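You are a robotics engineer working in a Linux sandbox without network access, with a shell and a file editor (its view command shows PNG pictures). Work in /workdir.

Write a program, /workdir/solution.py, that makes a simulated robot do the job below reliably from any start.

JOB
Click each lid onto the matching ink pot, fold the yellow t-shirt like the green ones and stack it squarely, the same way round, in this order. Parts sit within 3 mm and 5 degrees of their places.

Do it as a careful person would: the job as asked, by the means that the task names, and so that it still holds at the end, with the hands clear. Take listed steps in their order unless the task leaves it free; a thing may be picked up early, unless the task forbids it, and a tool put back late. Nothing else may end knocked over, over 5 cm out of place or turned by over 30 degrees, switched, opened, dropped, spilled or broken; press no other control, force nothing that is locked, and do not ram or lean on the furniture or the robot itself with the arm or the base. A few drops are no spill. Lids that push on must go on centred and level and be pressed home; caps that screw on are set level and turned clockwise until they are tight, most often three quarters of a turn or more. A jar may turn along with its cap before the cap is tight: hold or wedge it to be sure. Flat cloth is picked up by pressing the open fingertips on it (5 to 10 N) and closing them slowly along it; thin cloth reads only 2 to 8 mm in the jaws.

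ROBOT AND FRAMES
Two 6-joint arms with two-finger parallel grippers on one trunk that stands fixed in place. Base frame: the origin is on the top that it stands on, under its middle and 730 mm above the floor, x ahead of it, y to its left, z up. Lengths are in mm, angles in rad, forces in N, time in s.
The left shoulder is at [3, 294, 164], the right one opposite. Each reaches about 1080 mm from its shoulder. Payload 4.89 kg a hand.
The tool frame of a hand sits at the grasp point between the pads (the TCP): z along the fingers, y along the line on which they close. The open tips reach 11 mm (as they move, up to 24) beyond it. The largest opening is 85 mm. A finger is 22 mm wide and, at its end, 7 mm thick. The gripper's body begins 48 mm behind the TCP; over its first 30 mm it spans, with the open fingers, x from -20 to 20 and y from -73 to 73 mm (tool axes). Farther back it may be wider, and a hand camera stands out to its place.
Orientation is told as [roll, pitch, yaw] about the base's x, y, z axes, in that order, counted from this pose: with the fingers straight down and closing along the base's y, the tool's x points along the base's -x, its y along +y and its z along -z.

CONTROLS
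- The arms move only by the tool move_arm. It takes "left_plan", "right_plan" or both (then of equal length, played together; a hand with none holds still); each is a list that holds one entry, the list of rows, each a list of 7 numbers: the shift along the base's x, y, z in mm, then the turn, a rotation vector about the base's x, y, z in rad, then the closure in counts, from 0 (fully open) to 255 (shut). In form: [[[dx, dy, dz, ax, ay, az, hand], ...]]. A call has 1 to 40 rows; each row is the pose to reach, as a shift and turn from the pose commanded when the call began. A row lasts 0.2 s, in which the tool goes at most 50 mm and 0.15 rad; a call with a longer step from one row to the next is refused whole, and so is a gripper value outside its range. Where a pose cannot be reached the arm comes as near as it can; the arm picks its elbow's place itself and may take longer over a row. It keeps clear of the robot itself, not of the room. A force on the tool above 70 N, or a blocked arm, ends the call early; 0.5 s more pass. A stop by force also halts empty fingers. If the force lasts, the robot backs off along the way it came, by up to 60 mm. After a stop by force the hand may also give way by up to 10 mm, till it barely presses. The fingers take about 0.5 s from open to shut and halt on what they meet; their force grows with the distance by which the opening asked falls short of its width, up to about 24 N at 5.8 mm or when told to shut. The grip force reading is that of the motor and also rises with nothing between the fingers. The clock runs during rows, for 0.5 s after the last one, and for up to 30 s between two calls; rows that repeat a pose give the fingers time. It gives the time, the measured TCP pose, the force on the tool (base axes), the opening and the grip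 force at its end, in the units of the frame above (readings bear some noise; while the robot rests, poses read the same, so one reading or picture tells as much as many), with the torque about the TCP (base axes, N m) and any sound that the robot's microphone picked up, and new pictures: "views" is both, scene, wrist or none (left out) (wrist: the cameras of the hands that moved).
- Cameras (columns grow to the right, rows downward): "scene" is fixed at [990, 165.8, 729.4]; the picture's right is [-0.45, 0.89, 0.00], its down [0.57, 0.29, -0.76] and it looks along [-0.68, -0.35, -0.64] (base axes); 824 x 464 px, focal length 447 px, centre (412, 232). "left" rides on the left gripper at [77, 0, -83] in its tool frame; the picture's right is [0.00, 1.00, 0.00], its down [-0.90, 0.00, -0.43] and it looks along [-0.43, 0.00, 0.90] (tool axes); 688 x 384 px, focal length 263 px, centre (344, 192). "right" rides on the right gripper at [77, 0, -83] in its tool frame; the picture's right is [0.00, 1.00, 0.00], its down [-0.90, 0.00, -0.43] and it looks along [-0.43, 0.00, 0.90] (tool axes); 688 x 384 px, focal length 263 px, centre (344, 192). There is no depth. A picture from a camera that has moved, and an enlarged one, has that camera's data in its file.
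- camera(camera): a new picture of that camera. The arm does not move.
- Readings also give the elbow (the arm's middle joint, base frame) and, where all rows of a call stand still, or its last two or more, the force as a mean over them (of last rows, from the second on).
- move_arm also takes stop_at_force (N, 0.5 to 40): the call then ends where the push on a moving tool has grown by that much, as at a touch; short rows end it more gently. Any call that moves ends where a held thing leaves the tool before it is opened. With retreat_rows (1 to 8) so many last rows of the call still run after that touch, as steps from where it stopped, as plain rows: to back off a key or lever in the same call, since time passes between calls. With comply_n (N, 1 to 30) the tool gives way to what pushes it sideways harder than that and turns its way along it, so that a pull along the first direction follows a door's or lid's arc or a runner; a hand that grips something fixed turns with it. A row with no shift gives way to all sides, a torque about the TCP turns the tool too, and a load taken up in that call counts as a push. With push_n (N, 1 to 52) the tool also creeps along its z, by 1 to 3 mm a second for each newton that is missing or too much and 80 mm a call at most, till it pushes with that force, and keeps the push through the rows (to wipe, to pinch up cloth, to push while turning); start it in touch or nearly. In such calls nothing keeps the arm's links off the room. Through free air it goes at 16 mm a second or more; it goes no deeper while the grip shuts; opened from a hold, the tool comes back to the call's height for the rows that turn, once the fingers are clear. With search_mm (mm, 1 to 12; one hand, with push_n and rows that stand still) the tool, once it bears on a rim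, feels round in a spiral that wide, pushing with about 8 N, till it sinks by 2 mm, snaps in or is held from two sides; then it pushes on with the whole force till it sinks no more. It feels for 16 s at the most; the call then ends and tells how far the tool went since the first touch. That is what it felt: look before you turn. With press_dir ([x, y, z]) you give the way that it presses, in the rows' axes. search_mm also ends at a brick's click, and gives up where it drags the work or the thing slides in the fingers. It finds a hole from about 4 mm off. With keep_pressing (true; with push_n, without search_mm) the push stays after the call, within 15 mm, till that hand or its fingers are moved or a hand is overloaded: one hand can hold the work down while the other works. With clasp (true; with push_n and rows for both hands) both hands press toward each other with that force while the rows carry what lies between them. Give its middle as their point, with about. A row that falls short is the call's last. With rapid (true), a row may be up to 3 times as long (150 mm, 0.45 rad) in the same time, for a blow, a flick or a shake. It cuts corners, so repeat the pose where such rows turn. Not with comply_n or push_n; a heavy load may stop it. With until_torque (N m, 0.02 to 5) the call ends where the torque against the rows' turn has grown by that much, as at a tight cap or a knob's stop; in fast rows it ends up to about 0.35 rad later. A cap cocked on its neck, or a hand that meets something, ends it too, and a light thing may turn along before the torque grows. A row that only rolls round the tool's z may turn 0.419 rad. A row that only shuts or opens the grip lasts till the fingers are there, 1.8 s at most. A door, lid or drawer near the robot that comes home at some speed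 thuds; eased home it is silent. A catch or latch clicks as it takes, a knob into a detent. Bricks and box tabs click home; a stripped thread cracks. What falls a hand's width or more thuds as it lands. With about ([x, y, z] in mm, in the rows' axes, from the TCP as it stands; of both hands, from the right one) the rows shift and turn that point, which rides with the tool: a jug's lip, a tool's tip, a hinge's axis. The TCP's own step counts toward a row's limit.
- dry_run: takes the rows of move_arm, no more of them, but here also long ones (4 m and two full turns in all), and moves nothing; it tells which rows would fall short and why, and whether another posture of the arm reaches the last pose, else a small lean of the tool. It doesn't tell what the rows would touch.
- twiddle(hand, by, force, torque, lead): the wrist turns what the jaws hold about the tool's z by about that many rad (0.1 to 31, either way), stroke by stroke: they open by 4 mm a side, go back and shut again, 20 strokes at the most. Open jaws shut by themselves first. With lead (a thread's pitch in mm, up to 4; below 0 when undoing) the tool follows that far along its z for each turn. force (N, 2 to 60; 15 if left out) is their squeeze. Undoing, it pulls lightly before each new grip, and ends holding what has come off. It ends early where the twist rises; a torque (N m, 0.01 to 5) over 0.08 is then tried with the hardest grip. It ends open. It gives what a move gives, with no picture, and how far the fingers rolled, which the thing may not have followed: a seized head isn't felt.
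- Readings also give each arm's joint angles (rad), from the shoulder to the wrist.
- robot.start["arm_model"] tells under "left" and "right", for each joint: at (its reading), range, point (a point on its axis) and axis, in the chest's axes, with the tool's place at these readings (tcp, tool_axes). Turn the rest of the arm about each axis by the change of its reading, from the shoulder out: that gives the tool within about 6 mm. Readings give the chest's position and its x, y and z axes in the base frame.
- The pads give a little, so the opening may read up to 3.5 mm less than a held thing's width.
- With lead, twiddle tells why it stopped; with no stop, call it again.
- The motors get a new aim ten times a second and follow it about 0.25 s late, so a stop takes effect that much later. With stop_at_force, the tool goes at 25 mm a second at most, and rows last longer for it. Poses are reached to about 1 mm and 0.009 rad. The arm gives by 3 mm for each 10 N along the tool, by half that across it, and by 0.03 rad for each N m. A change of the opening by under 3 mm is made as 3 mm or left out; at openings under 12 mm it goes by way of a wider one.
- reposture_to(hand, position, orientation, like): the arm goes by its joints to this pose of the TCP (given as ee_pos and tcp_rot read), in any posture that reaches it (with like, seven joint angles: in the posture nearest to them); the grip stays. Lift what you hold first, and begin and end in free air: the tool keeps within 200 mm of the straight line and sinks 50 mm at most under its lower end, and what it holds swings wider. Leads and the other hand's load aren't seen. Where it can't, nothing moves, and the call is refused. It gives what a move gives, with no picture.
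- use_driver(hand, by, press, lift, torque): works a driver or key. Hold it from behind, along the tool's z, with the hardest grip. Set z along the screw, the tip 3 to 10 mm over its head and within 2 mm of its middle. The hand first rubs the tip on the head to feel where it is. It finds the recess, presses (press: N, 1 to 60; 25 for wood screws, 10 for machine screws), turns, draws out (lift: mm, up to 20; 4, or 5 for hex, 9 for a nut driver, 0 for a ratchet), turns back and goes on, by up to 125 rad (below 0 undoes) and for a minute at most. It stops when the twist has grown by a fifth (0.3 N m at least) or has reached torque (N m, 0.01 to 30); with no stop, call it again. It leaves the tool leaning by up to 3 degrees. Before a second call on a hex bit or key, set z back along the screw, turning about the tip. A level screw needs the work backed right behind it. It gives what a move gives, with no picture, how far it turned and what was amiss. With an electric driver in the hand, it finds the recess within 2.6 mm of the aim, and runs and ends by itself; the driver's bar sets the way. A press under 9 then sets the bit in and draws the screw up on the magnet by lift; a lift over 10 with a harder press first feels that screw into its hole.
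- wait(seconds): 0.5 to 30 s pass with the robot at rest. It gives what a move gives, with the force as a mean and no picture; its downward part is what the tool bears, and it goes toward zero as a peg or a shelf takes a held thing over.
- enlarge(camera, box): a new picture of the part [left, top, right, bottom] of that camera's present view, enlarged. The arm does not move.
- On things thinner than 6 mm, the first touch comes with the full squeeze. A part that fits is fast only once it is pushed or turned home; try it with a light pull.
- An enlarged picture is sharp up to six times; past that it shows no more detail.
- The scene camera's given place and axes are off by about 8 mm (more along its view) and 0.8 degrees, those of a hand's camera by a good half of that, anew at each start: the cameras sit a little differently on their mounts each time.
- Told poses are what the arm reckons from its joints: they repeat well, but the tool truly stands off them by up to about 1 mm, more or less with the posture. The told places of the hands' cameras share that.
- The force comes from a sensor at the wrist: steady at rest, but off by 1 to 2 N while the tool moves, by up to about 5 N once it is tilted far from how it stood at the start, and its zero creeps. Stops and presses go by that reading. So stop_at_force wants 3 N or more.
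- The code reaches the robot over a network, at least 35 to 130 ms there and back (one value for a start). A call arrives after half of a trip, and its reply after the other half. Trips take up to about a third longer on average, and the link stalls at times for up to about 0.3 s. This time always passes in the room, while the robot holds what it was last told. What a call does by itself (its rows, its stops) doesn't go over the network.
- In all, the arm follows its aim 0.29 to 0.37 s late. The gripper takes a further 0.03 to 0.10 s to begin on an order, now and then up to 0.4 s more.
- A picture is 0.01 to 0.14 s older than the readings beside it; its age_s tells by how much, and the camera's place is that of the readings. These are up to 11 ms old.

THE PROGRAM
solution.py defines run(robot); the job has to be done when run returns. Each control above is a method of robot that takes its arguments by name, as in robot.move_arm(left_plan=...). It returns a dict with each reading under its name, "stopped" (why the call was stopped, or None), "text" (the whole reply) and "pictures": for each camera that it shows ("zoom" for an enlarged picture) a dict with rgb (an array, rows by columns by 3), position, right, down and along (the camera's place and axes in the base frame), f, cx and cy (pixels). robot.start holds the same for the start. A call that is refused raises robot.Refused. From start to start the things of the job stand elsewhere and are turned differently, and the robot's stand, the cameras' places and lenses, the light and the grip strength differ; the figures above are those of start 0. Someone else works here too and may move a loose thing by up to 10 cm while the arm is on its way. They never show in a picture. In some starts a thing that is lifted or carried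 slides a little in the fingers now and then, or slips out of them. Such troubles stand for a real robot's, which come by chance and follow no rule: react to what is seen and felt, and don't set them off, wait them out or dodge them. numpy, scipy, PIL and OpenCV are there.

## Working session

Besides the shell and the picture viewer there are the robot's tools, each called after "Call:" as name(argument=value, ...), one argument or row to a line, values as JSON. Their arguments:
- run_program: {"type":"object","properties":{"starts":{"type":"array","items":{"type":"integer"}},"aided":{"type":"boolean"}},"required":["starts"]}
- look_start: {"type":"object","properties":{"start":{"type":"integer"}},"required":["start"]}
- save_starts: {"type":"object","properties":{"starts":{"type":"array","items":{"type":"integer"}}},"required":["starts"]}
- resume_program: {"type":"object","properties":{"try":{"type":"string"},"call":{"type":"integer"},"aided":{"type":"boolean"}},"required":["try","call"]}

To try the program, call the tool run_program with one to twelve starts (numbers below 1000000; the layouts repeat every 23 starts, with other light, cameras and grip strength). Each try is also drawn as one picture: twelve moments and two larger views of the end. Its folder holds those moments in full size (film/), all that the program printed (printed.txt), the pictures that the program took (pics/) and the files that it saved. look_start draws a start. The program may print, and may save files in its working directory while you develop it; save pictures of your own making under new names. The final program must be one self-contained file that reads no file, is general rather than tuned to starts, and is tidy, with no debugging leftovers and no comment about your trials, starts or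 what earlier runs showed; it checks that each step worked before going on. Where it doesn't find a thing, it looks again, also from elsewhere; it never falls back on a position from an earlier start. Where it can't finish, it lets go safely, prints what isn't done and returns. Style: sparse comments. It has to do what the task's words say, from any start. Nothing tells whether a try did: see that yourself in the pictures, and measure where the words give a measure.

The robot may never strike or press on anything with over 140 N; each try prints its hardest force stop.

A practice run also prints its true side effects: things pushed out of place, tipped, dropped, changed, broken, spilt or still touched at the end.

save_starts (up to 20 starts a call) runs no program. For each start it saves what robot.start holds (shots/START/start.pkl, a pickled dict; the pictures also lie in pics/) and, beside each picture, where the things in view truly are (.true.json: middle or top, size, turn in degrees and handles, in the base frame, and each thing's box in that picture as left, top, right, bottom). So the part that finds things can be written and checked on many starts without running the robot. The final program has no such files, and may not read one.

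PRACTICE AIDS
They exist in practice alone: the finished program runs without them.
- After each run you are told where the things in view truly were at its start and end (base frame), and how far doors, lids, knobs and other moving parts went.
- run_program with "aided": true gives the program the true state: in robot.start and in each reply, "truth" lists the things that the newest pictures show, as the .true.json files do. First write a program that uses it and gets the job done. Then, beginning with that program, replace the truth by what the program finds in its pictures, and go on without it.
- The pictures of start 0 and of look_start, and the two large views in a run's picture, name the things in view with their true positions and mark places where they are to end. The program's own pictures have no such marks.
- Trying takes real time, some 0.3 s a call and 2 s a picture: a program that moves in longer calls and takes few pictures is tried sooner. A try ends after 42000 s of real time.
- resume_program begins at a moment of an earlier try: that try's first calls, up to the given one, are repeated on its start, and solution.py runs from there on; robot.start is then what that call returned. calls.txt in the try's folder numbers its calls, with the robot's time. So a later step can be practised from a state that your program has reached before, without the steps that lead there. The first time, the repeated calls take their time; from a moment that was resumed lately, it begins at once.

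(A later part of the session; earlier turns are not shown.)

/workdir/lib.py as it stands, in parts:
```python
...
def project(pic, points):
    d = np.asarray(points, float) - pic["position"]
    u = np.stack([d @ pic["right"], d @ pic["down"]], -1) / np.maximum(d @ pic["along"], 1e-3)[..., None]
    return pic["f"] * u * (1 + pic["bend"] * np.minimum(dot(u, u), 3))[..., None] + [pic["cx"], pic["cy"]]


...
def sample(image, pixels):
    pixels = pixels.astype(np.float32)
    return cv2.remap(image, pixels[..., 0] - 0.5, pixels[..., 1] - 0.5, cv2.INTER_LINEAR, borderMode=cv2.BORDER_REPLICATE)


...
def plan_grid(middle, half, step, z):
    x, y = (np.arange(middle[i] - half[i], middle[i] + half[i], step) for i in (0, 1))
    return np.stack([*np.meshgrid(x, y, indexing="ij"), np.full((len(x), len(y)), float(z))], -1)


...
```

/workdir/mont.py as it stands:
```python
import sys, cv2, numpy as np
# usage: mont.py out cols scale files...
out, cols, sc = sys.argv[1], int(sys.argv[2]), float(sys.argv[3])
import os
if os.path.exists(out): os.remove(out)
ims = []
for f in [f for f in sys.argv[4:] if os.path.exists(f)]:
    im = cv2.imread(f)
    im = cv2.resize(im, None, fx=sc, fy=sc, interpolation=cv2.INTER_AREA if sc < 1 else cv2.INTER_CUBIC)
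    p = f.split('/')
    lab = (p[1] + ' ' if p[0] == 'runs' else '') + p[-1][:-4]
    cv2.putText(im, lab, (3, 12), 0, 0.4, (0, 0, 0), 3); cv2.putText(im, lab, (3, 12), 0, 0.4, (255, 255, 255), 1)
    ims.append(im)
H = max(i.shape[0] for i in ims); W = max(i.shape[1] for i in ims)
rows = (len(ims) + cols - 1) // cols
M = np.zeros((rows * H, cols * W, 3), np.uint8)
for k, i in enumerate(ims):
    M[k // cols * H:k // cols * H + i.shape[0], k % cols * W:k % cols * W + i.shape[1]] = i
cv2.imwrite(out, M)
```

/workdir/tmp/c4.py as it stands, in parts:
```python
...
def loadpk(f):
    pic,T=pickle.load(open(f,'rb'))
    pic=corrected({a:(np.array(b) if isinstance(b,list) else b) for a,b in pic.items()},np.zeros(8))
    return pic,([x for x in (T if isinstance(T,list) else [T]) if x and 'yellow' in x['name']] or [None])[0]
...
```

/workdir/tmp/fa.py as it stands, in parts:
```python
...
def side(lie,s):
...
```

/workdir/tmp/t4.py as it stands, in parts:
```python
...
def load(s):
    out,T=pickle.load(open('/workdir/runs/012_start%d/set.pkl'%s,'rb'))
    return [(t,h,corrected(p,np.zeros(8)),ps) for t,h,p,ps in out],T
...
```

```bash
cd /workdir; cat src/f_shirt.py src/g_job.py src/x4.py src/dev.py build.sh
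```

```text
# ---------------------------------------------------------------- the shirt's ways

def lay_ways(picks, facing, end, angle, over, hang, span, skews=(0, 0)):
    """Two hands' stops that lift the cloth by two points and draw it out over the table toward an end.

    With over, the hands go on across where the cloth lay, which turns it over."""
    d, middle = level(angle), at(np.mean(picks, 0), 0)
    later = facing + wrap(angle + np.pi * (not over) - facing)
    apart = min(norm(picks[0] - picks[1]) / 2, span / 2 - 40)
    start = end - (hang + 55) * d
    ways = []
    for pick, skew in zip(picks, skews):
        side, sign = np.sign((pick - middle) @ level(facing + np.pi / 2)), 1 if over else -1
        first, across = side * level(facing + np.pi / 2), side * level(later + np.pi / 2)
        mid = (facing + later) / 2
        ways.append([stop(pick, 0, facing + skew), stop((pick + middle + apart * first) / 2, 0.45 * hang, facing + skew / 2),
                     stop((middle + start) / 2 + side * apart * level(mid + np.pi / 2), hang + 20, mid, 0.15 * sign),
                     stop(start + apart * across, hang + 30, later, 0.3 * sign),
                     *(stop(start + s * d + span / 2 * across, z, later, t * sign)
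                       for s, z, t in ((0, hang + 30, 0.3), (35, hang - 5, 0.3), (110, hang - 55, 0.3), (hang + 55, 12, 0.6)))])
    return ways


def sleeve_ways(lie, cuffs):
    """Stops that draw both sleeves out flat."""
    ways = []
    for s in (1, -1):
        facing = heading(-s * lie.left)
        start, end = (p - 28 * s * lie.left + 10 * lie.down for p in (cuffs[s], lie.spot(s * CUFF[0], CUFF[1])))
        ways.append([stop(start, 0, facing), stop((2 * start + end) / 3, 6, facing, -0.15), stop(end, 6, facing, -0.45)])
    return ways


def side_ways(lie, s, cuff, hem, half, z=14.0):
    """Stops that fold one side in along a line so far from the middle."""
    ways = []
    for p, height in ((cuff - 32 * s * lie.left + 8 * lie.down, z), (hem - 26 * s * lie.left - 16 * lie.down, 11.0)):
        reach = s * lie.local(p)[0] - half
        ways.append(arc(p, p - (2 * reach - 2) * s * lie.left, heading(-s * lie.left), 0.75 * reach + 6, height, 0.6))
    return ways


def half_ways(lie, length, half, fold, slide):
    """Stops that take the strip by its hem, draw it on by some mm, and fold it over so far below the neck."""
    ways, grip = [], length - 30
    for s in (1, -1):
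        pick, start, end = (lie.spot(s * (half - 27), down) for down in (grip, grip + slide, 2 * fold + 14 - grip + slide))
        way = arc(start, end, lie.angle + np.pi, 135, 24, 0.6)
        ways.append([stop(pick, 0, way[0][3]), way[0] + [0, 0, 14, 0, 0], *way[1:]] if slide else way)
    return ways


def stack_ways(edge, inward, length, top, goal, onward, over, bite, tilt):
    """One hand's choices of stops that take the folded shirt by an edge and draw it out on the pile.

    The edge is to come down at the goal, with the rest lying onward from it."""
    hang, facing = length - bite, heading(inward)
    p = edge + bite * inward
    far = goal + length * onward
    ways = []
    for later in heading(-onward if over else onward) + np.array([-2, 0, 2]) * np.pi:
        if abs(later - facing) < 4.3:
            sign = 1 if over else -1
            lifted = p + 0.8 * hang * inward
            ways.append([stop(p, 0, facing, tilt), stop(p + 0.25 * hang * inward, 0.6 * hang, facing, tilt / 2),
                         stop(lifted, hang + top + 30, facing), stop((lifted + far) / 2, hang + top + 50, (facing + later) / 2),
                         stop(far + 12 * onward, hang + top + 35, later), stop(far - 8 * onward, hang + top + 8, later),
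                         stop(far - 0.5 * hang * onward, 0.75 * hang + top + 10, later, 0.3 * sign),
                         stop(far - 0.85 * hang * onward, 0.4 * hang + top + 10, later, 0.6 * sign),
                         stop(far - hang * onward, top + 16, later, 0.75 * sign)])
    return ways


class Table:
    """Where cloth may lie: on and behind the mat, clear of the pile, the pots and the robot."""

    def __init__(self, mat, pile, pots):
        middle, angle, self.length, self.width = mat
        angle += np.pi / 2 if level(angle + np.pi / 2) @ (middle - BASES["right"] / 2) > 0 else -np.pi / 2
        self.axes, self.pile, self.pots = Lie(middle, angle), pile, np.array(pots).reshape(-1, 3)

    def clearance(self, points):
        across, ahead = self.axes.local(points)
        u, v = (np.abs(x) - half for x, half in zip(self.pile.lie.local(points), (self.pile.width / 2, self.pile.length / 2)))
        spare = [self.width / 2 + 25 - ahead, ahead + self.width / 2 + 260, self.length / 2 + 35 - across, self.length / 2 + 60 + across,
                 np.hypot(np.maximum(u, 0), np.maximum(v, 0)) + np.minimum(np.maximum(u, v), 0) - 15, norm(points[..., :2]) - 75]
        spare += [norm((points - base)[..., :2]) - 100 for base in BASES.values()]
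        spare += [norm((points - pot)[..., :2]) - 50 for pot in self.pots]
        return np.min(spare, 0)

    def places(self, shape, grips, turns):
        """Lies in which a shape is clear and both arms are likely to reach some points, the best first."""
        offsets = np.stack(np.meshgrid(np.arange(-160, 181, 10.0), np.arange(-260, 121, 10.0)), -1).reshape(-1, 2)
        middles = self.axes.spot(*offsets.T)
        found = []
        for angle in self.axes.angle + np.array(turns):
            lie = Lie(-shape[:, 1].mean() * level(angle), angle)
            spare = self.clearance(middles[:, None] + lie.spot(*shape.T)).min(1)
            points = (middles[:, None] + lie.spot(*grips.T))[..., :2]
            reach = np.stack([norm(points - base[:2]) for base in BASES.values()] + [norm(points) + 60])
            cost = (np.maximum(25 - spare, 0) / 18) ** 2 + ((np.maximum(360 - reach, 0) / 110) ** 2).sum(0).max(1)
            cost += ((np.maximum(reach[:2] - 780, 0) / 160) ** 2).sum(0).max(1)
            cost[spare < -5] = np.inf
            for _ in range(3):
                k = cost.argmin()
                if np.isfinite(cost[k]):
                    found.append((cost[k], Lie(middles[k] + lie.neck, angle)))
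                cost[norm(middles - middles[k]) < 45] = np.inf
        return sorted(found, key=lambda place: place[0])


def both_sides(points):
    points = along(np.array(points, float), np.arange(0, len(points) - 0.9, 1 / 3))
    return np.vstack([points, points * [-1, 1]])


# ---------------------------------------------------------------- the shirt

FLAT = both_sides([*SHAPE, (0, HEM[1])])
HUNG = both_sides([(0, 0), (235, 0), (235, 45), (160, 75), (160, 330), (0, 330)])
HALF = 97.0


def cheapest(choices, enough=1.5):
    """The best of some (extra cost, function that plans a pinch), which are tried in their order."""
    best, least = None, np.inf
    for extra, plan in sorted(choices, key=lambda choice: choice[0]):
        if least < extra + enough:
            break
        choice = plan()
        if choice.cost + extra < least:
            best, least = choice, choice.cost + extra
    return best, least


class Shirt:
    def __init__(self, arms, pots):
        self.arms, self.pots = arms, pots
        self.table = self.pile = self.spot = self.goals = None

    def picture(self, spot, distance, radius, hands=HANDS):
        hand = self.arms.view(at(spot, 0), distance, hands, radius=radius) or "scene"
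        pic = self.arms.picture(hand)
        return {**pic, "robot": robot_pixels(self.arms, hand, pic)}

    def look(self, distance=570, radius=230, z=5.0, tag=''):
        """The shirt's outline, seen whole if that can be done."""
        best = None
        for attempt in range(4):
            pic = self.picture(self.spot, distance + 40 * attempt, radius + 25 * attempt, HANDS[::1 if attempt % 2 else -1])
            shirt = find_shirt(pic, self.spot, z=z)
            devlook(self, tag, pic, shirt)  # dev
            if shirt is None:
                pic = self.arms.picture("scene")
                seen = find_shirt(pic, (420, -330), 600, 15.0)
                self.spot = self.spot if seen is None else seen.middle
                continue
            self.spot = shirt.middle
            best = shirt if best is None or shirt.cut < best.cut else best
            if best.cut < 25:
                break
        if best is None:
            raise Unfinished("the yellow shirt was not found")
        return best

    def survey(self):
        pic = self.arms.picture("scene")
        mat = rectangle(find_mat(pic).outline)
        self.pile = devpile(self)  # dev
        self.table = Table(mat, self.pile, self.pots)
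        seen = find_shirt(pic, (420, -330), 600, 30.0)
        self.spot = seen.middle if seen else self.table.axes.spot(-350, -200)

    # spreading

    def fetch(self, shirt, tip, outward, across=90):
        """Drags the shirt by one tip to where both hands reach it."""
        axes, pick = self.table.axes, tip - 20 * outward
        choices = []
        for extra, goal in ((0, axes.spot(across, -25)), (1, axes.spot(across, 40)), (2, axes.spot(0.5 * across, 0))):
            via = (pick + goal) / 2
            for base in BASES.values():
                via = via + max(0.0, 280 - norm((via - base)[:2])) * unit(at(via - base, 0))
            for skew in (0, 0.5, -0.5, 1.0, -1.0):
                first = heading(outward) + np.pi / 2 + skew
                for share in (1, 0.5):
                    last = first + share * wrap(heading(goal - shirt.middle) - heading(outward))
                    way = [stop(pick, 0, first), stop(pick + 0.1 * (via - pick), 60, first), stop(via, 100, (first + last) / 2), stop(goal, 15, last)]
                    choices.append((extra + 2 * abs(skew) + 2 * (1 - share), partial(pinch, self.arms, way, opening=50, sweep=0)))
        grip, cost = cheapest(choices)
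        say('fetch', cost, pick)  # dev
        if grip is None:
            raise Unfinished("the shirt is out of reach")
        if grip.take():
            grip.move()
            self.spot = grip.tips(grip.hands[0]) + 170 * unit(shirt.middle - grip.tips(grip.hands[0]))
        grip.release(40)

    def hang_and_lay(self, grip, span):
        """Lifts, stretches the edge between the hands, and lays the cloth; gives the width of that edge."""
        width = 0.0
        if grip.take() and grip.move({h: way[1:4] for h, way in grip.ways.items()}):
            ways = grip.ways
            out = {h: np.r_[unit(ways[h][4, :2] - ways[OTHER[h]][4, :2]), 0, 0, 0] for h in HANDS}
            grip.move({h: [ways[h][4] + 30 * out[h]] for h in HANDS}, step=5, ramp=1, stop_at_force=3.5)
            width = norm(grip.tips("left") - grip.tips("right"))
            say('span', width, span)  # dev
            devpeek(self, 'hang', (grip.tips("left") + grip.tips("right")) / 2 - 200 * Z)  # dev
            if grip.holding():
                later = {h: ways[h][4:] + (width - 6 - span) / 2 * out[h] for h in HANDS}
                grip.move({h: way[:3] for h, way in later.items()}, step=18)
                grip.move({h: way[3:] for h, way in later.items()}, step=32)
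            self.spot = at(np.mean([way[[5, 7], :2] for way in ways.values()], (0, 1)), 0)
        grip.release()
        return width

    def by_cuffs(self, shirt):
        axes, tips = self.table.axes, shirt.tips()
        pair = max(((a, b) for a in tips for b in tips), key=lambda ab: norm(ab[0][0] - ab[1][0]) + 200 * (ab[0][2] + ab[1][2]))
        pair = sorted(pair, key=lambda tip: -tip[0] @ axes.left)
        picks = [tip - 20 * outward for tip, outward, _ in pair]
        if norm(picks[0] - picks[1]) < 260:
            return self.fetch(shirt, *min(pair, key=lambda tip: tip[0] @ axes.down)[:2])
        facing = heading(picks[0] - picks[1]) - np.pi / 2
        places = [place for skew in (0, -0.2, 0.2) for place in self.table.places(HUNG, both_sides([(215, 15), (140, 310)]), [np.pi + skew])]
        choices = [(cost + 5 * abs(wrap(lie.angle - axes.angle - np.pi)) + 3 * abs(skew),
                    partial(pinch, self.arms, *lay_ways(picks, facing, lie.neck, lie.angle + np.pi, True, 330, 445, (0, skew)), opening=46, sweep=0, inward=0.3))
                   for cost, lie in places for skew in (0, 0.7, -0.7)]
        grip, cost = cheapest(choices)
        say('cuffs', cost, picks, grip and grip.ways['left'][-1])  # dev
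        if grip:
            self.hang_and_lay(grip, 445)
        elif norm(picks[0] - axes.spot(90, -25)) > norm(picks[1] - axes.spot(-170, -25)):
            self.fetch(shirt, *pair[0][:2])
        else:
            self.fetch(shirt, *pair[1][:2], -170)

    def fold_cost(self, lie, limit=np.inf):
        cost = 0.0
        for plan in (partial(self.plan_side, lie, s, lie.spot(s * CUFF[0], CUFF[1]), lie.spot(s * HEM[0], HEM[1])) for s in (-1, 1)):
            cost += plan()[1] if cost < limit else 0
        return cost + (self.plan_half(lie, HEM[1], HALF)[1] if cost < limit else 0)

    def by_hem(self, body, over):
        lie = body.lie
        picks = [body.hem[s] - 18 * s * lie.left - 24 * lie.down for s in (1, -1)]
        if self.goals is None:
            places = self.table.places(FLAT, both_sides([(200, 125), (135, 420)]), np.arange(-2, 4) * 0.13)[:9]
            self.goals = sorted(((cost + self.fold_cost(goal), goal) for cost, goal in places), key=lambda goal: goal[0])
            say('goals', [(round(c, 1), g.neck[:2], round(g.angle, 2)) for c, g in self.goals])  # dev
        aside = [(cost + 30, goal) for cost, goal in self.table.places(HUNG, both_sides([(135, 20), (135, 320)]), [1.3, -1.3, 1.8, -1.8])]
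        choices = [(cost, partial(pinch, self.arms, *lay_ways(picks, lie.angle + np.pi, goal.spot(0, HEM[1] - 24), goal.angle, over, 415, 284), inward=0.3))
                   for cost, goal in self.goals + aside if np.isfinite(cost)]
        grip, cost = cheapest(choices)
        say('hem', cost, over, picks, grip and grip.ways['left'][-1])  # dev
        if grip is None:
            return False
        self.hang_and_lay(grip, 284)
        return True

    def spread(self):
        """Lays the shirt out flat on its front."""
        turned = False
        for attempt in range(7):
            shirt = self.look(*(() if attempt else (420, 130, 12.0)), tag='spread')
            body = Body(shirt)
            say('body', round(body.fit, 2), body.collar, round(body.length), body.print, shirt.area)  # dev
            if body.fit > 0.86 and body.collar and body.length > 385 and body.print < 400:
                return body
            if body.fit < 0.86 or not self.by_hem(body, body.print > 400 or not turned):
                self.by_cuffs(shirt)
            turned = body.fit > 0.86
        raise Unfinished("the shirt could not be spread out")

    # folding

    def smooth_sleeves(self, body):
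        grip = pinch(self.arms, *sleeve_ways(body.lie, body.cuff))
        say('sleeves', grip.cost)  # dev
        if grip.take():
            grip.move(step=8, ramp=1, stop_at_force=3.5)
        grip.release()

    def plan_side(self, lie, s, cuff, hem, z=14.0):
        """Pinches that fold one side in: with both hands at once if they can, else one after the other."""
        ways = side_ways(lie, s, cuff, hem, HALF, z)
        both, cost = cheapest([(up / 30, partial(pinch, self.arms, *side_ways(lie, s, cuff, hem - up * lie.down, HALF, z))) for up in (0, 50)])
        if cost < 7 and not SINGLE:
            return [both], cost
        grips = [pinch(self.arms, way) for way in ways]
        return grips, 7 + sum(grip.cost for grip in grips)

    def plan_half(self, lie, length, half):
        return cheapest([(slide / 80, partial(pinch, self.arms, *half_ways(lie, length, half, self.pile.length - 8, slide), opening=44, inward=0.3, strict=1.5))
                         for slide in (40, 80, 120)])

    def fold(self, body):
        lie = body.lie
        if SLEEVES:
            self.smooth_sleeves(body)
            body = Body(self.look(tag='sleeves'))
            lie = body.lie
        for k, s in enumerate((-1, 1)):
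            grips, cost = self.plan_side(lie, s, body.cuff[s], body.hem[s], 14.0 + 6 * k)
            say('side', s, len(grips), cost)  # dev
            for grip in grips:
                if grip.take():
                    grip.move(step=22)
                grip.release()
            shirt = self.look(tag='side')
            edge = shirt.outline * [1, 1, 0]
            across, down = lie.local(edge)
            body.cuff[1] = edge[np.argmax(across - 0.25 * down - 999 * (down > 240))]
            body.hem[1] = edge[np.argmax(across + down)]
        lie, length, half = strip_of(shirt, lie)
        grip, cost = self.plan_half(lie, length, half)
        say('half', cost, length, half)  # dev
        if grip.take(depth=12):
            grip.move(step=30)
            devpeek(self, 'half', lie.spot(0, 200.))  # dev
        grip.release(30)
        self.spot = lie.spot(0, 180.0)
        return lie

    def stack(self, lie):
        shirt = self.look(400, 150, 15.0, tag='half')
        lie, length, half = strip_of(shirt, lie)
        length += 8
        pile = self.pile
        say('stack', length, half)  # dev
        if BYFOLD:
            ways = stack_ways(lie.spot(0, length - 8), -lie.down, length, pile.top, pile.lie.spot(0, length / 2), -pile.lie.down, True, BITE, TILT)
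        else:
            ways = stack_ways(lie.spot(0, 0.0), lie.down, length, pile.top, pile.lie.spot(0, 8 - length / 2), pile.lie.down, True, BITE + 25, TILT)
        grip, cost = cheapest([(0, partial(pinch, self.arms, way, opening=75 + 10 * (not BYFOLD), strict=6, slide=55)) for way in ways], 0)
        say('carry', cost)  # dev
        if grip.take(8, 8 if TILT else 22):
            devpeek(self, 'bite', grip.tips(grip.hands[0]), 150)  # dev
            grip.move({h: way[1:5] for h, way in grip.ways.items()}, step=30)
            devpeek(self, 'carry', grip.tips(grip.hands[0]) - 100 * Z, 200)  # dev
            grip.move({h: way[5:] for h, way in grip.ways.items()}, step=18)
            devpeek(self, 'laid', pile.lie.neck + 50 * Z, 200)  # dev
        grip.release(36, pile.top)
        self.spot = pile.lie.neck
        self.look(400, 150, 55.0, tag='end')
        devpeek(self, 'end', pile.lie.neck + 50 * Z, 170)  # dev


def strip_of(shirt, lie):
    """The axes, length and half width of a shirt with its sides folded in, which lies roughly along some axes."""
    edge = shirt.outline * [1, 1, 0]
    across, down = lie.local(shirt.points * [1, 1, 0])
    rows = np.linspace(down.min() + 45, down.max() - 35, 12)
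    sides = np.array([(across[np.abs(down - row) < 3].min(), across[np.abs(down - row) < 3].max()) for row in rows])
    slope, offset = np.polyfit(rows, sides.mean(1), 1)
    lie = Lie(lie.spot(offset, 0.0), lie.angle + np.arctan(slope))
    across, down = lie.local(edge)
    top = down[np.abs(across) < 60].min() + 8
    end = np.median(down[(np.abs(across) < 70) & (down > down.max() - 40)])
    return Lie(lie.spot(0, top), lie.angle), end - top, np.median(np.diff(sides)) / 2
LAYOUTS = pickle.load(open('/workdir/tmp/layouts.pkl', 'rb')) if False else None
N = [0]
def devlook(self, tag, pic, shirt):
    N[0] += 1
    r = self.arms.last
    t = truth(self.arms.robot.last_camera, 'yellow') if hasattr(self.arms.robot, 'last_camera') else []
    keep('v_%02d%s' % (N[0], tag), pic, t)
    say('look', N[0], tag, 't=%.0f' % r['time_s'], shirt and (shirt.cut, shirt.middle), t and {k: v for k, v in t[0].items() if k in ('own_corners', 'lies_open', 'neck', 'top_z', 'size', 'yaw')})
def devpeek(self, tag, spot, half=260):
    N[0] += 1
    peek(self.arms, '%02d%s' % (N[0], tag), spot, half)
class Spy:
    def __init__(s, robot): s.r = robot; s.last_camera = {}
    def __getattr__(s, k): return getattr(s.r, k)
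    def camera(s, **k):
        s.last_camera = s.r.camera(**k); return s.last_camera
class Pile: pass
def devpile(self):
    mat = rectangle(find_mat(self.arms.picture('scene')).outline)
    p = Pile(); p.lie = Lie(mat[0], 0); p.width, p.length, p.top = 189, 229, 42
    guess = Table(mat, p, []).axes.spot(-350, 95)
    pic = self.picture(guess, 450, 170, ('right',))
    t = max(truth(self.arms.robot.last_camera, 'folded green'), key=lambda x: x['centre'][2])
    keep('pile', pic, t)
    p.lie = Lie(t['centre'], np.radians(t['yaw'] - 90))
    return p
def run(robot):
    global SINGLE, SLEEVES, BYFOLD, BITE, TILT
    s = start_no()
    SINGLE, SLEEVES, BYFOLD, BITE = s in (12, 4), s in (2, 9, 0, 5, 4, 20), s not in (17, 20, 15), 45
    TILT = 0 if s in (19, 3, 20, 9) else -0.7
    A = Arms(Spy(robot))
    P = Pots(A); P.survey()
    S = Shirt(A, list(P.pots.values()))
    S.survey()
    S.stack(S.fold(S.spread()))


import time, pickle, os
T0 = time.time()
LOG = open('log.txt', 'w')
def say(*a):
    print('[%.0f]' % (time.time() - T0), *a, file=LOG, flush=True)
def keep(name, pic, extra=None):
    pickle.dump((pic, extra), open(name + '.pkl', 'wb'))
def snap(name, pic):
    return
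    cv2.imwrite(name + '.png', pic['rgb'][..., ::-1])
def truth(reply, name):
    return [x for x in reply.get('truth') or [] if name in x['name']]
def start_no():
    return int(os.getcwd().split('start')[-1].split('_')[0])
def odd(r):
    return [l[:150] for l in r['text'].split('\n') if not any(k in l for k in ('_ee_pos', '_rot', '_force', '_torque', '_width', 'joint angles', 'joints allow', 'elbow:', 'chest', 'time_s', 'mean force'))]
np.set_printoptions(precision=1, suppress=True, linewidth=200)
def _truth(self, name):
    r = self.robot.camera(camera='scene') if self.robot.start.get('truth') else {}
    t = truth(r, name)
    return t[0] if t else None
def _err(self, colour, top, normal):
    t = _truth(self, colour + ' pot lid')
    return t and (top - 5.5 * normal - t['centre'], t['tilt'])
def _perr(self, k, rim):
    t = _truth(self, 'ink pot strip')
    return t and (rim - t['centre'] - 52 * (k - 2) * level(np.radians(t['yaw'] - 90)), t['tilt'])
Arms.err, Arms.perr = _err, _perr
def snap2(name, pic):
    cv2.imwrite(name + '.png', pic['rgb'][..., ::-1])
def ytruth(A, tag=''):
    r = A.robot.camera(camera='scene')
    snap2('s_' + tag, r['pictures']['scene'])
    t = truth(r, 'yellow')
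    if t:
        t = t[0]
        say('truth', tag, 't=%.0f' % A.last['time_s'], {k: v for k, v in t.items() if k in ('own_corners', 'lies_open', 'neck', 'top_z', 'size', 'yaw')})
        return t
def look(A, tag, spot, distance=570, hands=HANDS, z=5.0, radius=230):
    hand = A.view(at(spot, 0), distance, hands, radius=radius)
    r = A.robot.camera(camera=hand)
    pic = corrected(r['pictures'][hand], A.mount[hand])
    pic['robot'] = robot_pixels(A, hand, pic)
    t = truth(r, 'yellow')
    keep('v_' + tag, pic, t)
    say('look', tag, hand, 't=%.0f' % A.last['time_s'], t and {k: v for k, v in t[0].items() if k in ('own_corners', 'lies_open', 'neck', 'top_z')})
    return find_shirt(pic, spot, z=z), t and t[0]
def peek(A, tag, spot, half=260):
    pic = A.robot.camera(camera='scene')['pictures']['scene']
    pic = corrected(pic, np.zeros(8)); spot = np.array(spot, float)
    size = np.clip(pic['f'] * half / ((spot - pic['position']) @ pic['along']), 40, 230) * np.array([824 / 464, 1])
    m = np.clip(project(pic, spot), size, [824, 464] - size)
    snap2('z_' + tag, A.robot.enlarge(camera='scene', box=[int(v) for v in (*(m - size), *(m + size))])['pictures']['zoom'])
#!/bin/bash
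cd /workdir
cat src/a_geo.py src/b_ink.py src/c_lids.py src/d_see.py src/e_hands.py $(ls src/f_*.py src/g_*.py 2>/dev/null) > lib.py
cat lib.py src/dev.py "$@" > solution.py
echo "def say(*a): print(*a)" >> lib.py
python -m pyflakes solution.py 2>/dev/null
python -c "import ast;ast.parse(open('/workdir/solution.py').read())"
```

View /workdir/start0/pics/000_scene.png

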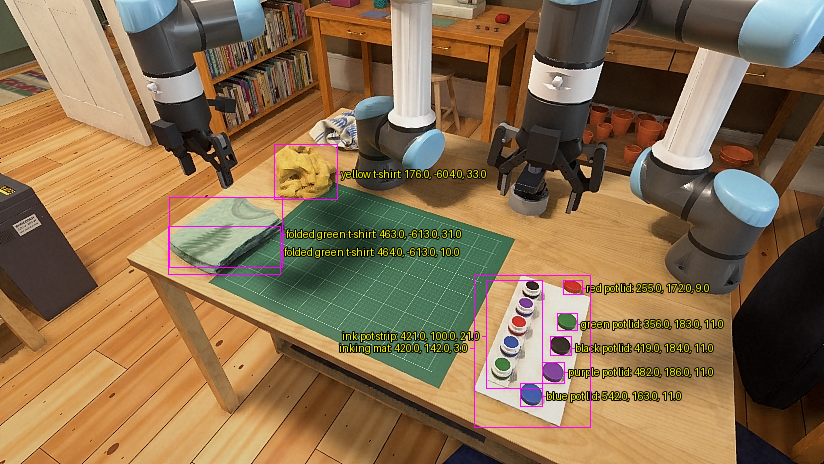

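```bash
cd /workdir; cat tmp/seq.py tmp/pl.py tmp/fa.py tmp/mk.py tmp/mock.py; ls runs/023_start2; python - <<'E'
import json
d=json.load(open('shots/2/pics/000_scene.true.json')) if False else None
import glob
f=glob.glob('shots/2/**/*scene*.true.json',recursive=True)[0]
d=json.load(open(f))
for x in (d if isinstance(d,list) else d.get('things',d)):
    if 'shirt' in str(x.get('name')) or 'mat' in str(x.get('name')): print(x)
E
```

```text
from c4 import *
import glob
def seq(dirs,pat='v_*.pkl',k=0.62,half=300,skip=0,cols=9):
    rows=[]
    for d in dirs:
        ims=[]
        for f in sorted(glob.glob(d+'/'+pat))[skip:]:
            pic,t=loadpk(f); P=find_shirt(pic,t['centre'] if t else [480,-280,0])
            if P is None: continue
            im=draw(P,half=half,k=1,marks=t['own_corners'] if t else ())
            im=cv2.resize(im,None,fx=k,fy=k,interpolation=cv2.INTER_AREA)
            cv2.putText(im,d.split('start')[-1]+' '+f.split('/v_')[-1][:-4],(3,12),0,.42,(255,255,255),1)
            ims.append(im)
        while len(ims)%cols: ims.append(0*ims[0])
        rows+=[np.hstack(ims[i:i+cols]) for i in range(0,len(ims),cols)]
    cv2.imwrite('a.png',np.vstack(rows))
if __name__=='__main__':
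    seq(['../runs/%s_start%s'%(sys.argv[1],s) for s in sys.argv[2].split(',')],**eval('dict(%s)'%(sys.argv[3] if len(sys.argv)>3 else '')))
from mock import *
import time
L=pickle.load(open('layouts.pkl','rb'))
class Pile: pass
def table(s):
    l=L[s]; p=Pile(); p.lie=Lie(*l['pile']); p.width,p.length=189,229
    c,a=l['strip']; return Table(l['mat'],p,[c+52*k*level(a) for k in range(-2,3)])
A=Arms(Mock(2))
def steps(lie):
    cuffs={s:lie.spot(s*200,110) for s in (1,-1)}
    out=[pinch(A,*sleeve_ways(lie,cuffs)).cost]
    out+=[pinch(A,*side_ways(lie,s,lie.spot(s*CUFF[0],CUFF[1]),lie.spot(s*HEM[0],HEM[1]),93)).cost for s in (1,-1)]
    out+=[pinch(A,*half_ways(lie,435,93,c),inward=0.3).cost for c in (0,1)]
    picks=[lie.spot(s*144,200.) for s in (1,-1)]
    w=lay_ways(picks,lie.angle,lie.spot(0,405.),lie.angle,True,405,288)
    out.append(pinch(A,*[x[3:] for x in w],inward=0.3).cost)
    return out
if __name__=='__main__':
  for s in eval(sys.argv[1]):
    T=table(s); t=time.time()
    P=T.places(both_sides(np.vstack([SHAPE,[0,435]])),both_sides([(200,125),(135,420)]))
    print('==',s,len(P),time.time()-t); seen={}
    for c,lie in P:
        a=round(np.degrees(wrap(lie.angle)))
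        if a in seen or len(seen)>=int(sys.argv[2]): continue
        seen[a]=1
        print('  %.1f'%c,a,lie.neck[:2].round(),'/'.join('%.0f'%v if v<99 else '-' for v in steps(lie)),end=';' if len(seen)%3 else '\n')
    print()
from pl import *
f=lambda v:'%2.0f'%v if v<99 else ' -'
def skewed(way,a):
    way=np.array(way); way[:,3]+=a*np.linspace(1,0.6,len(way)); return way
def side(lie,s):
    best=(np.inf,'')
    for up in (0,60,120):
        w=side_ways(lie,s,lie.spot(s*CUFF[0],CUFF[1]),lie.spot(s*HEM[0],HEM[1]-up),93)
        for a in (0,0.7,-0.7):
            for b in (0,0.7,-0.7):
                e=up/40+1.5*abs(a)+1.5*abs(b)
                if e+1>best[0]: continue
                c=pinch(A,skewed(w[0],a),skewed(w[1],b)).cost+e
                if c<best[0]: best=(c,'%d%s%s'%(up//60,'0+-'[int(np.sign(a))],'0+-'[int(np.sign(b))]))
    return f(best[0])+'('+best[1]+')'
shape=both_sides(np.vstack([SHAPE,[0,435]]))
for s in eval(sys.argv[1]):
  T=table(s)
  print('layout',s,L[s]['mat'][0][:2].round(),np.degrees(T.axes.angle).round())
  for a in eval(sys.argv[2]):
    angle=T.axes.angle+np.radians(a); line=''
    for u in np.arange(20,141,40.):
        ok=[]
        for v in np.arange(60,-200,-10.):
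            lie=Lie(T.axes.spot(u,v)-215*level(angle),angle)
            if T.clearance(lie.spot(*shape.T)).min()>=-5 and lie.neck[0]<690: ok.append(lie)
        if ok:
            lie=ok[0]
            hem=Lie(T.axes.spot(70,T.width/2-20-300),T.axes.angle+np.pi)
            w=lay_ways([hem.spot(s*142,0.) for s in (1,-1)],T.axes.angle,lie.spot(0,411.),lie.angle,False,415,284)
            c=pinch(A,*w,inward=0.3).cost
            line+=' (%4d,%4d) lay%s'%(*lie.neck[:2],f(c))+(' sd%s/%s |'%(side(lie,1),side(lie,-1)) if c<99 else ' |')
    print('%3d'%a,line,flush=True)
from pl import *
import lib, time
from types import SimpleNamespace as NS
lib.SINGLE=False; lib.SLEEVES=True; lib.BYFOLD=True; lib.BITE=45; lib.TILT=-0.7
np.set_printoptions(precision=1,suppress=True,linewidth=200)
T0=time.time()
lib.odd=lambda r:''; lib.devpeek=lambda *a:0
lib.say=lambda *a: a[0] in ('move','span','pinch','goals','stack') or print('  [%d]'%(time.time()-T0),*[x if not isinstance(x,dict) else {k:v[0] for k,v in x.items()} for x in a])
def patch(poly):
    grid=plan_grid(poly.mean(0),(400,400),CELL,0); m=np.zeros(grid.shape[:2],np.uint8)
    cv2.fillPoly(m,[np.round((poly[:,:2]-grid[0,0,:2])/CELL)[:,::-1].astype(np.int32)],1)
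    return Patch(m>0,grid,np.full(m.shape+(3,),200,np.uint8),m>-1)
def sym(lie,pts): pts=np.array(pts,float); pts=np.vstack([pts,pts[::-1]*[-1,1]]); return lie.spot(*pts.T)
for s in eval(sys.argv[1]):
    print('==',s); A=Arms(Mock(s)); S=Shirt(A,[]); S.table=table(s); S.pile=S.table.pile; S.pile.top=42; ax=S.table.axes
    oc=np.array(L[s]['oc']); heap=at(L[s]['heap'],0)
    e=unit(at(oc[2]-oc[3],0)); tip=heap-120*e
    S.fetch(NS(middle=heap),tip,-e)
    a=ax.spot(100,-20.); b=a+420*unit(heap-a); n=np.cross(Z,unit(b-a))
    S.by_cuffs(patch(np.array([a,(a+b)/2+100*n,b,(a+b)/2-100*n])))
    end=(at(A.pos('left'),0)+at(A.pos('right'),0))/2; ang=heading(A.pos('left')-A.pos('right'))-np.pi/2
    T=Lie(end-40*level(ang),ang+np.pi)
    S.by_hem(Body(patch(sym(T,[(0,0), (235, 0), (235, 45), (160, 75), (160, 330), (0, 330)]))),True)
    lie=S.goals[0][1]
    body=Body(patch(sym(lie,[(0,4),*SHAPE]))); seq=[sym(lie,[(0,4),*SHAPE])]*2+[sym(lie,[(0,4),(44,-8),(93,15),(93,435)]),sym(lie,[(0,84),(44,72),(93,95),(93,300)])]*2
    S.look=lambda *a,**k: patch(seq.pop(0))
    S.stack(S.fold(body))
import sys; sys.path.insert(0,'/workdir')
import pickle, copy, numpy as np
import lib
from lib import *
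class Mock:
    class Refused(Exception): pass
    def __init__(s, n):
        s.start = pickle.load(open('/workdir/shots/%d/start.pkl' % n, 'rb')); s.now = {k: v for k, v in s.start.items() if k != 'pictures'}
        s.now['text'] = ''; s.now['stopped'] = None; s.calls = 0; s.minroom = 999
    def move_arm(s, left_plan=None, right_plan=None, **o):
        s.now = dict(s.now); s.calls += 1
        for h, plan in (('left', left_plan), ('right', right_plan)):
            if not plan: continue
            rows = np.array(plan[0]); p0 = np.array(s.now[h + '_ee_pos']); r0 = tool(*s.now[h + '_tcp_rot'][::-1])
            full = np.vstack([np.zeros(7), rows]); R = turn(full[:, 3:6])
            assert norm(np.diff(full[:, :3], axis=0)).max() < 50.01 * (3 if o.get('rapid') else 1), 'step'
            assert norm(rotvec(R[1:] @ R[:-1].transpose(0, 2, 1))).max() < 0.1501 * (3 if o.get('rapid') else 1), 'spin'
            p = p0 + rows[-1, :3]; r = turn(rows[-1, 3:6]) @ r0
            if 'push_n' in o: p = p - [0, 0, 7]
            q = joints(h, p, r)
            assert np.isfinite(q).all(), 'reach'
            s.now[h + '_ee_pos'] = p; s.now[h + '_tcp_rot'] = Rotation.from_matrix(r @ DOWN).as_euler('xyz')
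            s.now[h + '_joint angles'] = np.insert(q, 2, 0); s.now[h + '_grip_width'] = max(3.0, 85 * (1 - rows[-1, 6] / 255))
            n = len(rows)
        s.now['time_s'] += 0.2 * n + 0.6
        return s.now
    def lens(s, h):
        p, r = np.array(s.now[h + '_ee_pos']), tool(*s.now[h + '_tcp_rot'][::-1])
        return {"position": p + r @ CAM_AT, "right": r[:, 1], "along": r @ [-np.sin(CAM_TILT), 0, np.cos(CAM_TILT)],
                "down": r @ [-np.cos(CAM_TILT), 0, -np.sin(CAM_TILT)], "f": 263.0, "cx": 344.0, "cy": 192.0, "rgb": np.zeros((384, 688, 3), np.uint8)}
    def camera(s, camera):
        return {'pictures': {camera: s.start['pictures']['scene'] if camera == 'scene' else s.lens(camera)}}
if __name__ == '__main__':
    import time
    for n in (2, 12):
        R = Mock(n); A = Arms(R)
        for spot, d, rad in (([300, -600, 0], 420, 130), ([500, -205, 0], 570, 230), ([400, -205, 0], 570, 230)):
            t = time.time(); h = A.view(np.array(spot, float), d, radius=rad); pic = A.picture(h); m = covered(A, h, pic)
            print(h, pic['position'].round(), R.now['time_s'], m.mean(), time.time() - t)
    pic = A.picture('scene'); A = Arms(Mock(12)); m = covered(A, 'scene', pic)
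    im = pic['rgb'][..., ::-1].copy(); im[m > 0] //= 2; cv2.imwrite('a.png', im)
calls.txt
film.png
log.txt
pile.pkl
printed.txt
solution.py
v_01spread.pkl
v_02spread.pkl
v_04spread.pkl
v_06spread.pkl
v_07sleeves.pkl
v_08side.pkl
v_09side.pkl
v_11half.pkl
v_15end.pkl
z_03hang.png
z_05hang.png
z_10half.png
z_12bite.png
z_13carry.png
z_14laid.png
z_16end.png
{'name': 'yellow t-shirt', 'centre': [323.0, -590.0, 33.0], 'corners': [[354.0, -497.0, 2.0], [228.0, -558.0, 3.0], [295.0, -680.0, 49.0], [426.0, -583.0, 2.0]], 'top_z': 111.0, 'own_corners': [[276.0, -573.0, 1.0], [342.0, -577.0, 1.0], [409.0, -574.0, 1.0], [258.0, -628.0, 1.0]], 'lies_open': 0.18, 'neck': [367.0, -587.0, 39.0], 'box': [145, 197, 250, 284]}
{'name': 'inking mat', 'centre': [559.0, 151.0, 3.0], 'size': [150.0, 310.0, 6.0], 'yaw': 107.0, 'tilt': 0, 'foot_top_z': [0.0, 6.0], 'box': [527, 223, 699, 385]}
{'name': 'folded green t-shirt', 'centre': [611.0, -579.0, 31.0], 'size': [189.0, 229.0, 21.0], 'yaw': 93.0, 'tilt': 0, 'foot_top_z': [21.0, 42.0], 'box': [127, 307, 246, 441]}
{'name': 'folded green t-shirt', 'centre': [612.0, -584.0, 10.0], 'size': [189.0, 229.0, 21.0], 'yaw': 90.0, 'tilt': 0, 'foot_top_z': [-2.0, 22.0], 'box': [126, 325, 247, 449]}
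```

```bash
cd /workdir/tmp; cat c4.py | head -40; python - <<'E'
import pickle,cv2,numpy as np,sys
sys.path.insert(0,'/workdir')
from lib import *
ims=[]
for s in (2,4,17):
    pic,t=pickle.load(open(f'../runs/023_start{s}/pile.pkl','rb'))
    g=plan_grid(np.array(t['centre']),(170,170),1.0,42); a=sample(pic['rgb'],project(pic,g)).astype(np.uint8)
    row=[a[::-1,::-1,::-1]]
    import glob
    for pat,z in (('v_*half.pkl',15),('v_*side.pkl',8)):
        f=sorted(glob.glob(f'../runs/023_start{s}/'+pat))[-1]
        pic,t=pickle.load(open(f,'rb')); 
        h=170 if 'half' in pat else 255
        g=plan_grid(np.array(t['centre']),(h,h),h/170,z); a=sample(pic['rgb'],project(pic,g)).astype(np.uint8)
        row.append(a[::-1,::-1,::-1]); print(s,pat,{k:v for k,v in t.items() if k!='box'})
    ims.append(np.hstack([cv2.resize(r,(341,341)) for r in row]))
cv2.imwrite('a.png',np.vstack(ims))
E
```

```text
from c1 import *
import time
def loadpk(f):
    pic,T=pickle.load(open(f,'rb'))
    pic=corrected({a:(np.array(b) if isinstance(b,list) else b) for a,b in pic.items()},np.zeros(8))
    return pic,([x for x in (T if isinstance(T,list) else [T]) if x and 'yellow' in x['name']] or [None])[0]
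def draw(P,half=170,k=2,marks=(),centre=None):
    im=np.ascontiguousarray(P.rgb[...,::-1]); im=cv2.resize(im,None,fx=k,fy=k,interpolation=cv2.INTER_CUBIC)
    px=lambda p: tuple((((np.array(p)[:2]-P.grid[0,0,:2])/CELL+.5)*k)[::-1].astype(int).tolist())
    for p in P.outline[::3]: cv2.circle(im,px(p),0,(255,255,255),-1)
    for p,d,s in P.tips(): cv2.line(im,px(p),px(p+d*s*100),(0,0,255),1)
    for p in marks: cv2.circle(im,px(p),2,(255,0,0),-1)
    n=int(2*half/CELL*k)
    return cv2.getRectSubPix(im,(n,n),tuple(map(float,px(P.middle if centre is None else centre))))[::-1,::-1].copy()
if __name__=='__main__':
    ims=[]
    for s in (1,2,4,12,8,13,17,19):
        pic,t=loadpk('/workdir/runs/008_start%d/v0.pkl'%s); t0=time.time()
        P=find_shirt(pic,t['centre']); ims.append(draw(P,marks=t['own_corners']))
        print(s,P.area,P.middle-t['centre'],[round(x[2],2) for x in P.tips()],round(time.time()-t0,2))
    cv2.imwrite('a.png',np.vstack([np.hstack(ims[:4]),np.hstack(ims[4:])]))Traceback (most recent call last):
  File "<stdin>", line 14, in <module>
TypeError: list indices must be integers or slices, not str
```

```bash
cd /workdir/tmp; python - <<'E'
from c4 import *
import glob
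ims=[]
for s in (2,4,17):
    pic,t=pickle.load(open(f'../runs/023_start{s}/pile.pkl','rb'))
    g=plan_grid(np.array(t['centre']),(170,170),1.0,42); a=sample(pic['rgb'],project(pic,g)).astype(np.uint8)
    row=[a[::-1,::-1,::-1]]
    for pat,z in (('v_*half.pkl',15),('v_*side.pkl',8)):
        f=sorted(glob.glob(f'../runs/023_start{s}/'+pat))[-1]
        pic,t=loadpk(f)
        h=170 if 'half' in pat else 255
        g=plan_grid(np.array(t['centre']),(h,h),h/170,z); a=sample(pic['rgb'],project(pic,g)).astype(np.uint8)
        row.append(a[::-1,::-1,::-1]); print(s,pat,{k:v for k,v in t.items() if k!='box'})
    ims.append(np.hstack([cv2.resize(r,(341,341)) for r in row]))
cv2.imwrite('a.png',np.vstack(ims))
E
```

```text
2 v_*half.pkl {'name': 'yellow t-shirt', 'centre': [418.0, -173.0, 14.0], 'corners': [[473.0, -56.0, 30.0], [289.0, -124.0, 12.0], [339.0, -304.0, 7.0], [543.0, -238.0, 14.0]], 'top_z': 48.0, 'own_corners': [[332.0, -144.0, 12.0], [372.0, -248.0, 28.0], [362.0, -178.0, 16.0], [429.0, -148.0, 15.0]], 'lies_open': 0.32, 'neck': [289.0, -201.0, 4.0]}
2 v_*side.pkl {'name': 'yellow t-shirt', 'centre': [419.0, -177.0, 9.0], 'corners': [[615.0, -11.0, 10.0], [224.0, -154.0, 11.0], [277.0, -329.0, 11.0], [662.0, -191.0, 2.0]], 'top_z': 44.0, 'own_corners': [[624.0, -53.0, 13.0], [631.0, -157.0, 10.0], [300.0, -206.0, 18.0], [366.0, -176.0, 16.0]], 'lies_open': 0.57, 'neck': [225.0, -231.0, 4.0]}
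4 v_*half.pkl {'name': 'yellow t-shirt', 'centre': [449.0, -198.0, 14.0], 'corners': [[500.0, -77.0, 29.0], [304.0, -153.0, 8.0], [369.0, -321.0, 8.0], [573.0, -261.0, 14.0]], 'top_z': 50.0, 'own_corners': [[349.0, -145.0, 30.0], [398.0, -283.0, 28.0], [425.0, -187.0, 11.0], [438.0, -214.0, 16.0]], 'lies_open': 0.33, 'neck': [320.0, -240.0, 2.0]}
4 v_*side.pkl {'name': 'yellow t-shirt', 'centre': [421.0, -215.0, 8.0], 'corners': [[595.0, -36.0, 2.0], [215.0, -188.0, 7.0], [276.0, -360.0, 11.0], [663.0, -225.0, 13.0]], 'top_z': 35.0, 'own_corners': [[608.0, -59.0, 10.0], [633.0, -192.0, 14.0], [334.0, -226.0, 11.0], [345.0, -252.0, 21.0]], 'lies_open': 0.58, 'neck': [229.0, -275.0, 2.0]}
17 v_*half.pkl {'name': 'yellow t-shirt', 'centre': [430.0, -197.0, 13.0], 'corners': [[481.0, -79.0, 9.0], [283.0, -165.0, 2.0], [358.0, -325.0, 13.0], [553.0, -265.0, 11.0]], 'top_z': 53.0, 'own_corners': [[340.0, -210.0, 25.0], [396.0, -283.0, 36.0], [368.0, -214.0, 14.0], [413.0, -224.0, 15.0]], 'lies_open': 0.32, 'neck': [298.0, -207.0, 3.0]}
17 v_*side.pkl {'name': 'yellow t-shirt', 'centre': [397.0, -218.0, 8.0], 'corners': [[600.0, -67.0, 13.0], [184.0, -220.0, 2.0], [261.0, -372.0, 4.0], [638.0, -233.0, 7.0]], 'top_z': 39.0, 'own_corners': [[599.0, -119.0, 14.0], [609.0, -199.0, 13.0], [271.0, -264.0, 15.0], [316.0, -271.0, 20.0]], 'lies_open': 0.58, 'neck': [203.0, -261.0, 2.0]}
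```

View /workdir/tmp/a.png

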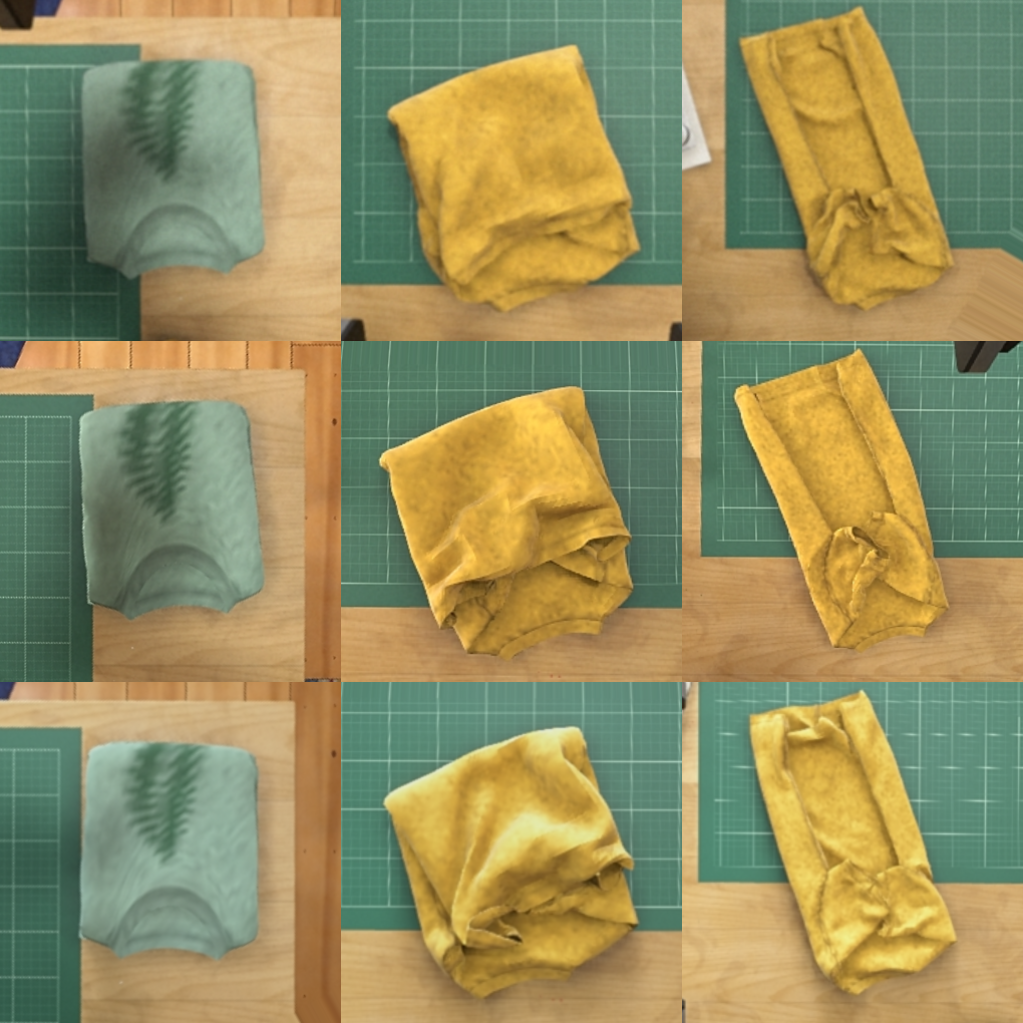

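```bash
cd /workdir; python mont.py tmp/a.png 3 0.45 runs/023_start2/z_10half.png runs/023_start2/z_12bite.png runs/023_start2/z_13carry.png runs/023_start4/z_10half.png runs/023_start4/z_12bite.png runs/023_start4/z_13carry.png runs/023_start17/z_*half.png runs/023_start17/z_*bite.png runs/023_start17/z_*carry.png; grep -n "" runs/023_start2/calls.txt | cut -c1-110 | sed -n '28,100p' | awk 'NR%1==0' | cut -d: -f2- | tr '\n' ';' | cut -c1-3500; grep look runs/023_start2/log.txt | cut -c1-60
```

```text
28 62.6 s move_arm;29 64.8 s move_arm;30 67.8 s move_arm;31 67.9 s camera;32 73.9 s move_arm;33 75.3 s move_arm;34 88.8 s move_arm;35 92.8 s move_arm;36 96.2 s move_arm;37 96.3 s camera;38 96.4 s enlarge;39 99.2 s move_arm;40 103.0 s move_arm;41 105.2 s move_arm;42 108.4 s move_arm;43 108.5 s camera;44 129.7 s move_arm;45 131.1 s move_arm;46 138.1 s move_arm;47 142.7 s move_arm;48 146.0 s move_arm;49 146.1 s camera;50 146.2 s enlarge;51 149.0 s move_arm;52 153.3 s move_arm;53 155.5 s move_arm;54 158.8 s move_arm;55 158.9 s camera;56 163.2 s move_arm;57 164.6 s move_arm;58 171.5 s move_arm;59 172.8 s move_arm;60 175.6 s move_arm;61 178.7 s move_arm;62 178.8 s camera;63 184.6 s move_arm;64 186.0 s move_arm;65 188.7 s move_arm;66 192.3 s move_arm;67 194.5 s move_arm;68 203.4 s move_arm;69 207.3 s move_arm;70 207.4 s camera;71 216.6 s move_arm;72 218.4 s move_arm;73 219.8 s move_arm;74 226.7 s move_arm;75 230.3 s move_arm;76 232.5 s move_arm;77 241.5 s move_arm;78 244.3 s move_arm;79 244.4 s camera;80 254.4 s move_arm;81 257.2 s move_arm;82 258.6 s move_arm;83 265.5 s move_arm;84 270.7 s move_arm;85 270.8 s camera;86 270.9 s enlarge;87 273.3 s move_arm;88 282.2 s move_arm;89 284.4 s move_arm;90 284.5 s camera;91 288.1 s move_arm;92 289.4 s move_arm;93 293.6 s move_arm;94 293.7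 s camera;95 293.8 s enlarge;96 302.2 s move_arm;97 302.3 s camera;98 302.4 s enlarge;99 307.2 s move_arm;100 307.3 s camera;
[84] look 1 spread t=48 (np.float64(0.0), array([ 322.9, -59
[380] look 2 spread t=68 (np.float64(0.0), array([ 394.2, -3
[1253] look 4 spread t=108 (np.float64(0.0), array([ 563.2, 
[1897] look 6 spread t=159 (np.float64(20.0), array([ 436.1,
[2271] look 7 sleeves t=179 (np.float64(10.0), array([ 434.2
[2541] look 8 side t=207 (np.float64(0.0), array([ 427.7, -1
[2937] look 9 side t=244 (np.float64(0.0), array([ 434.9, -1
[3397] look 11 half t=284 (np.float64(0.0), array([ 406.4, -
[3907] look 15 end t=313 (np.float64(0.0), array([ 588.3, -5
```

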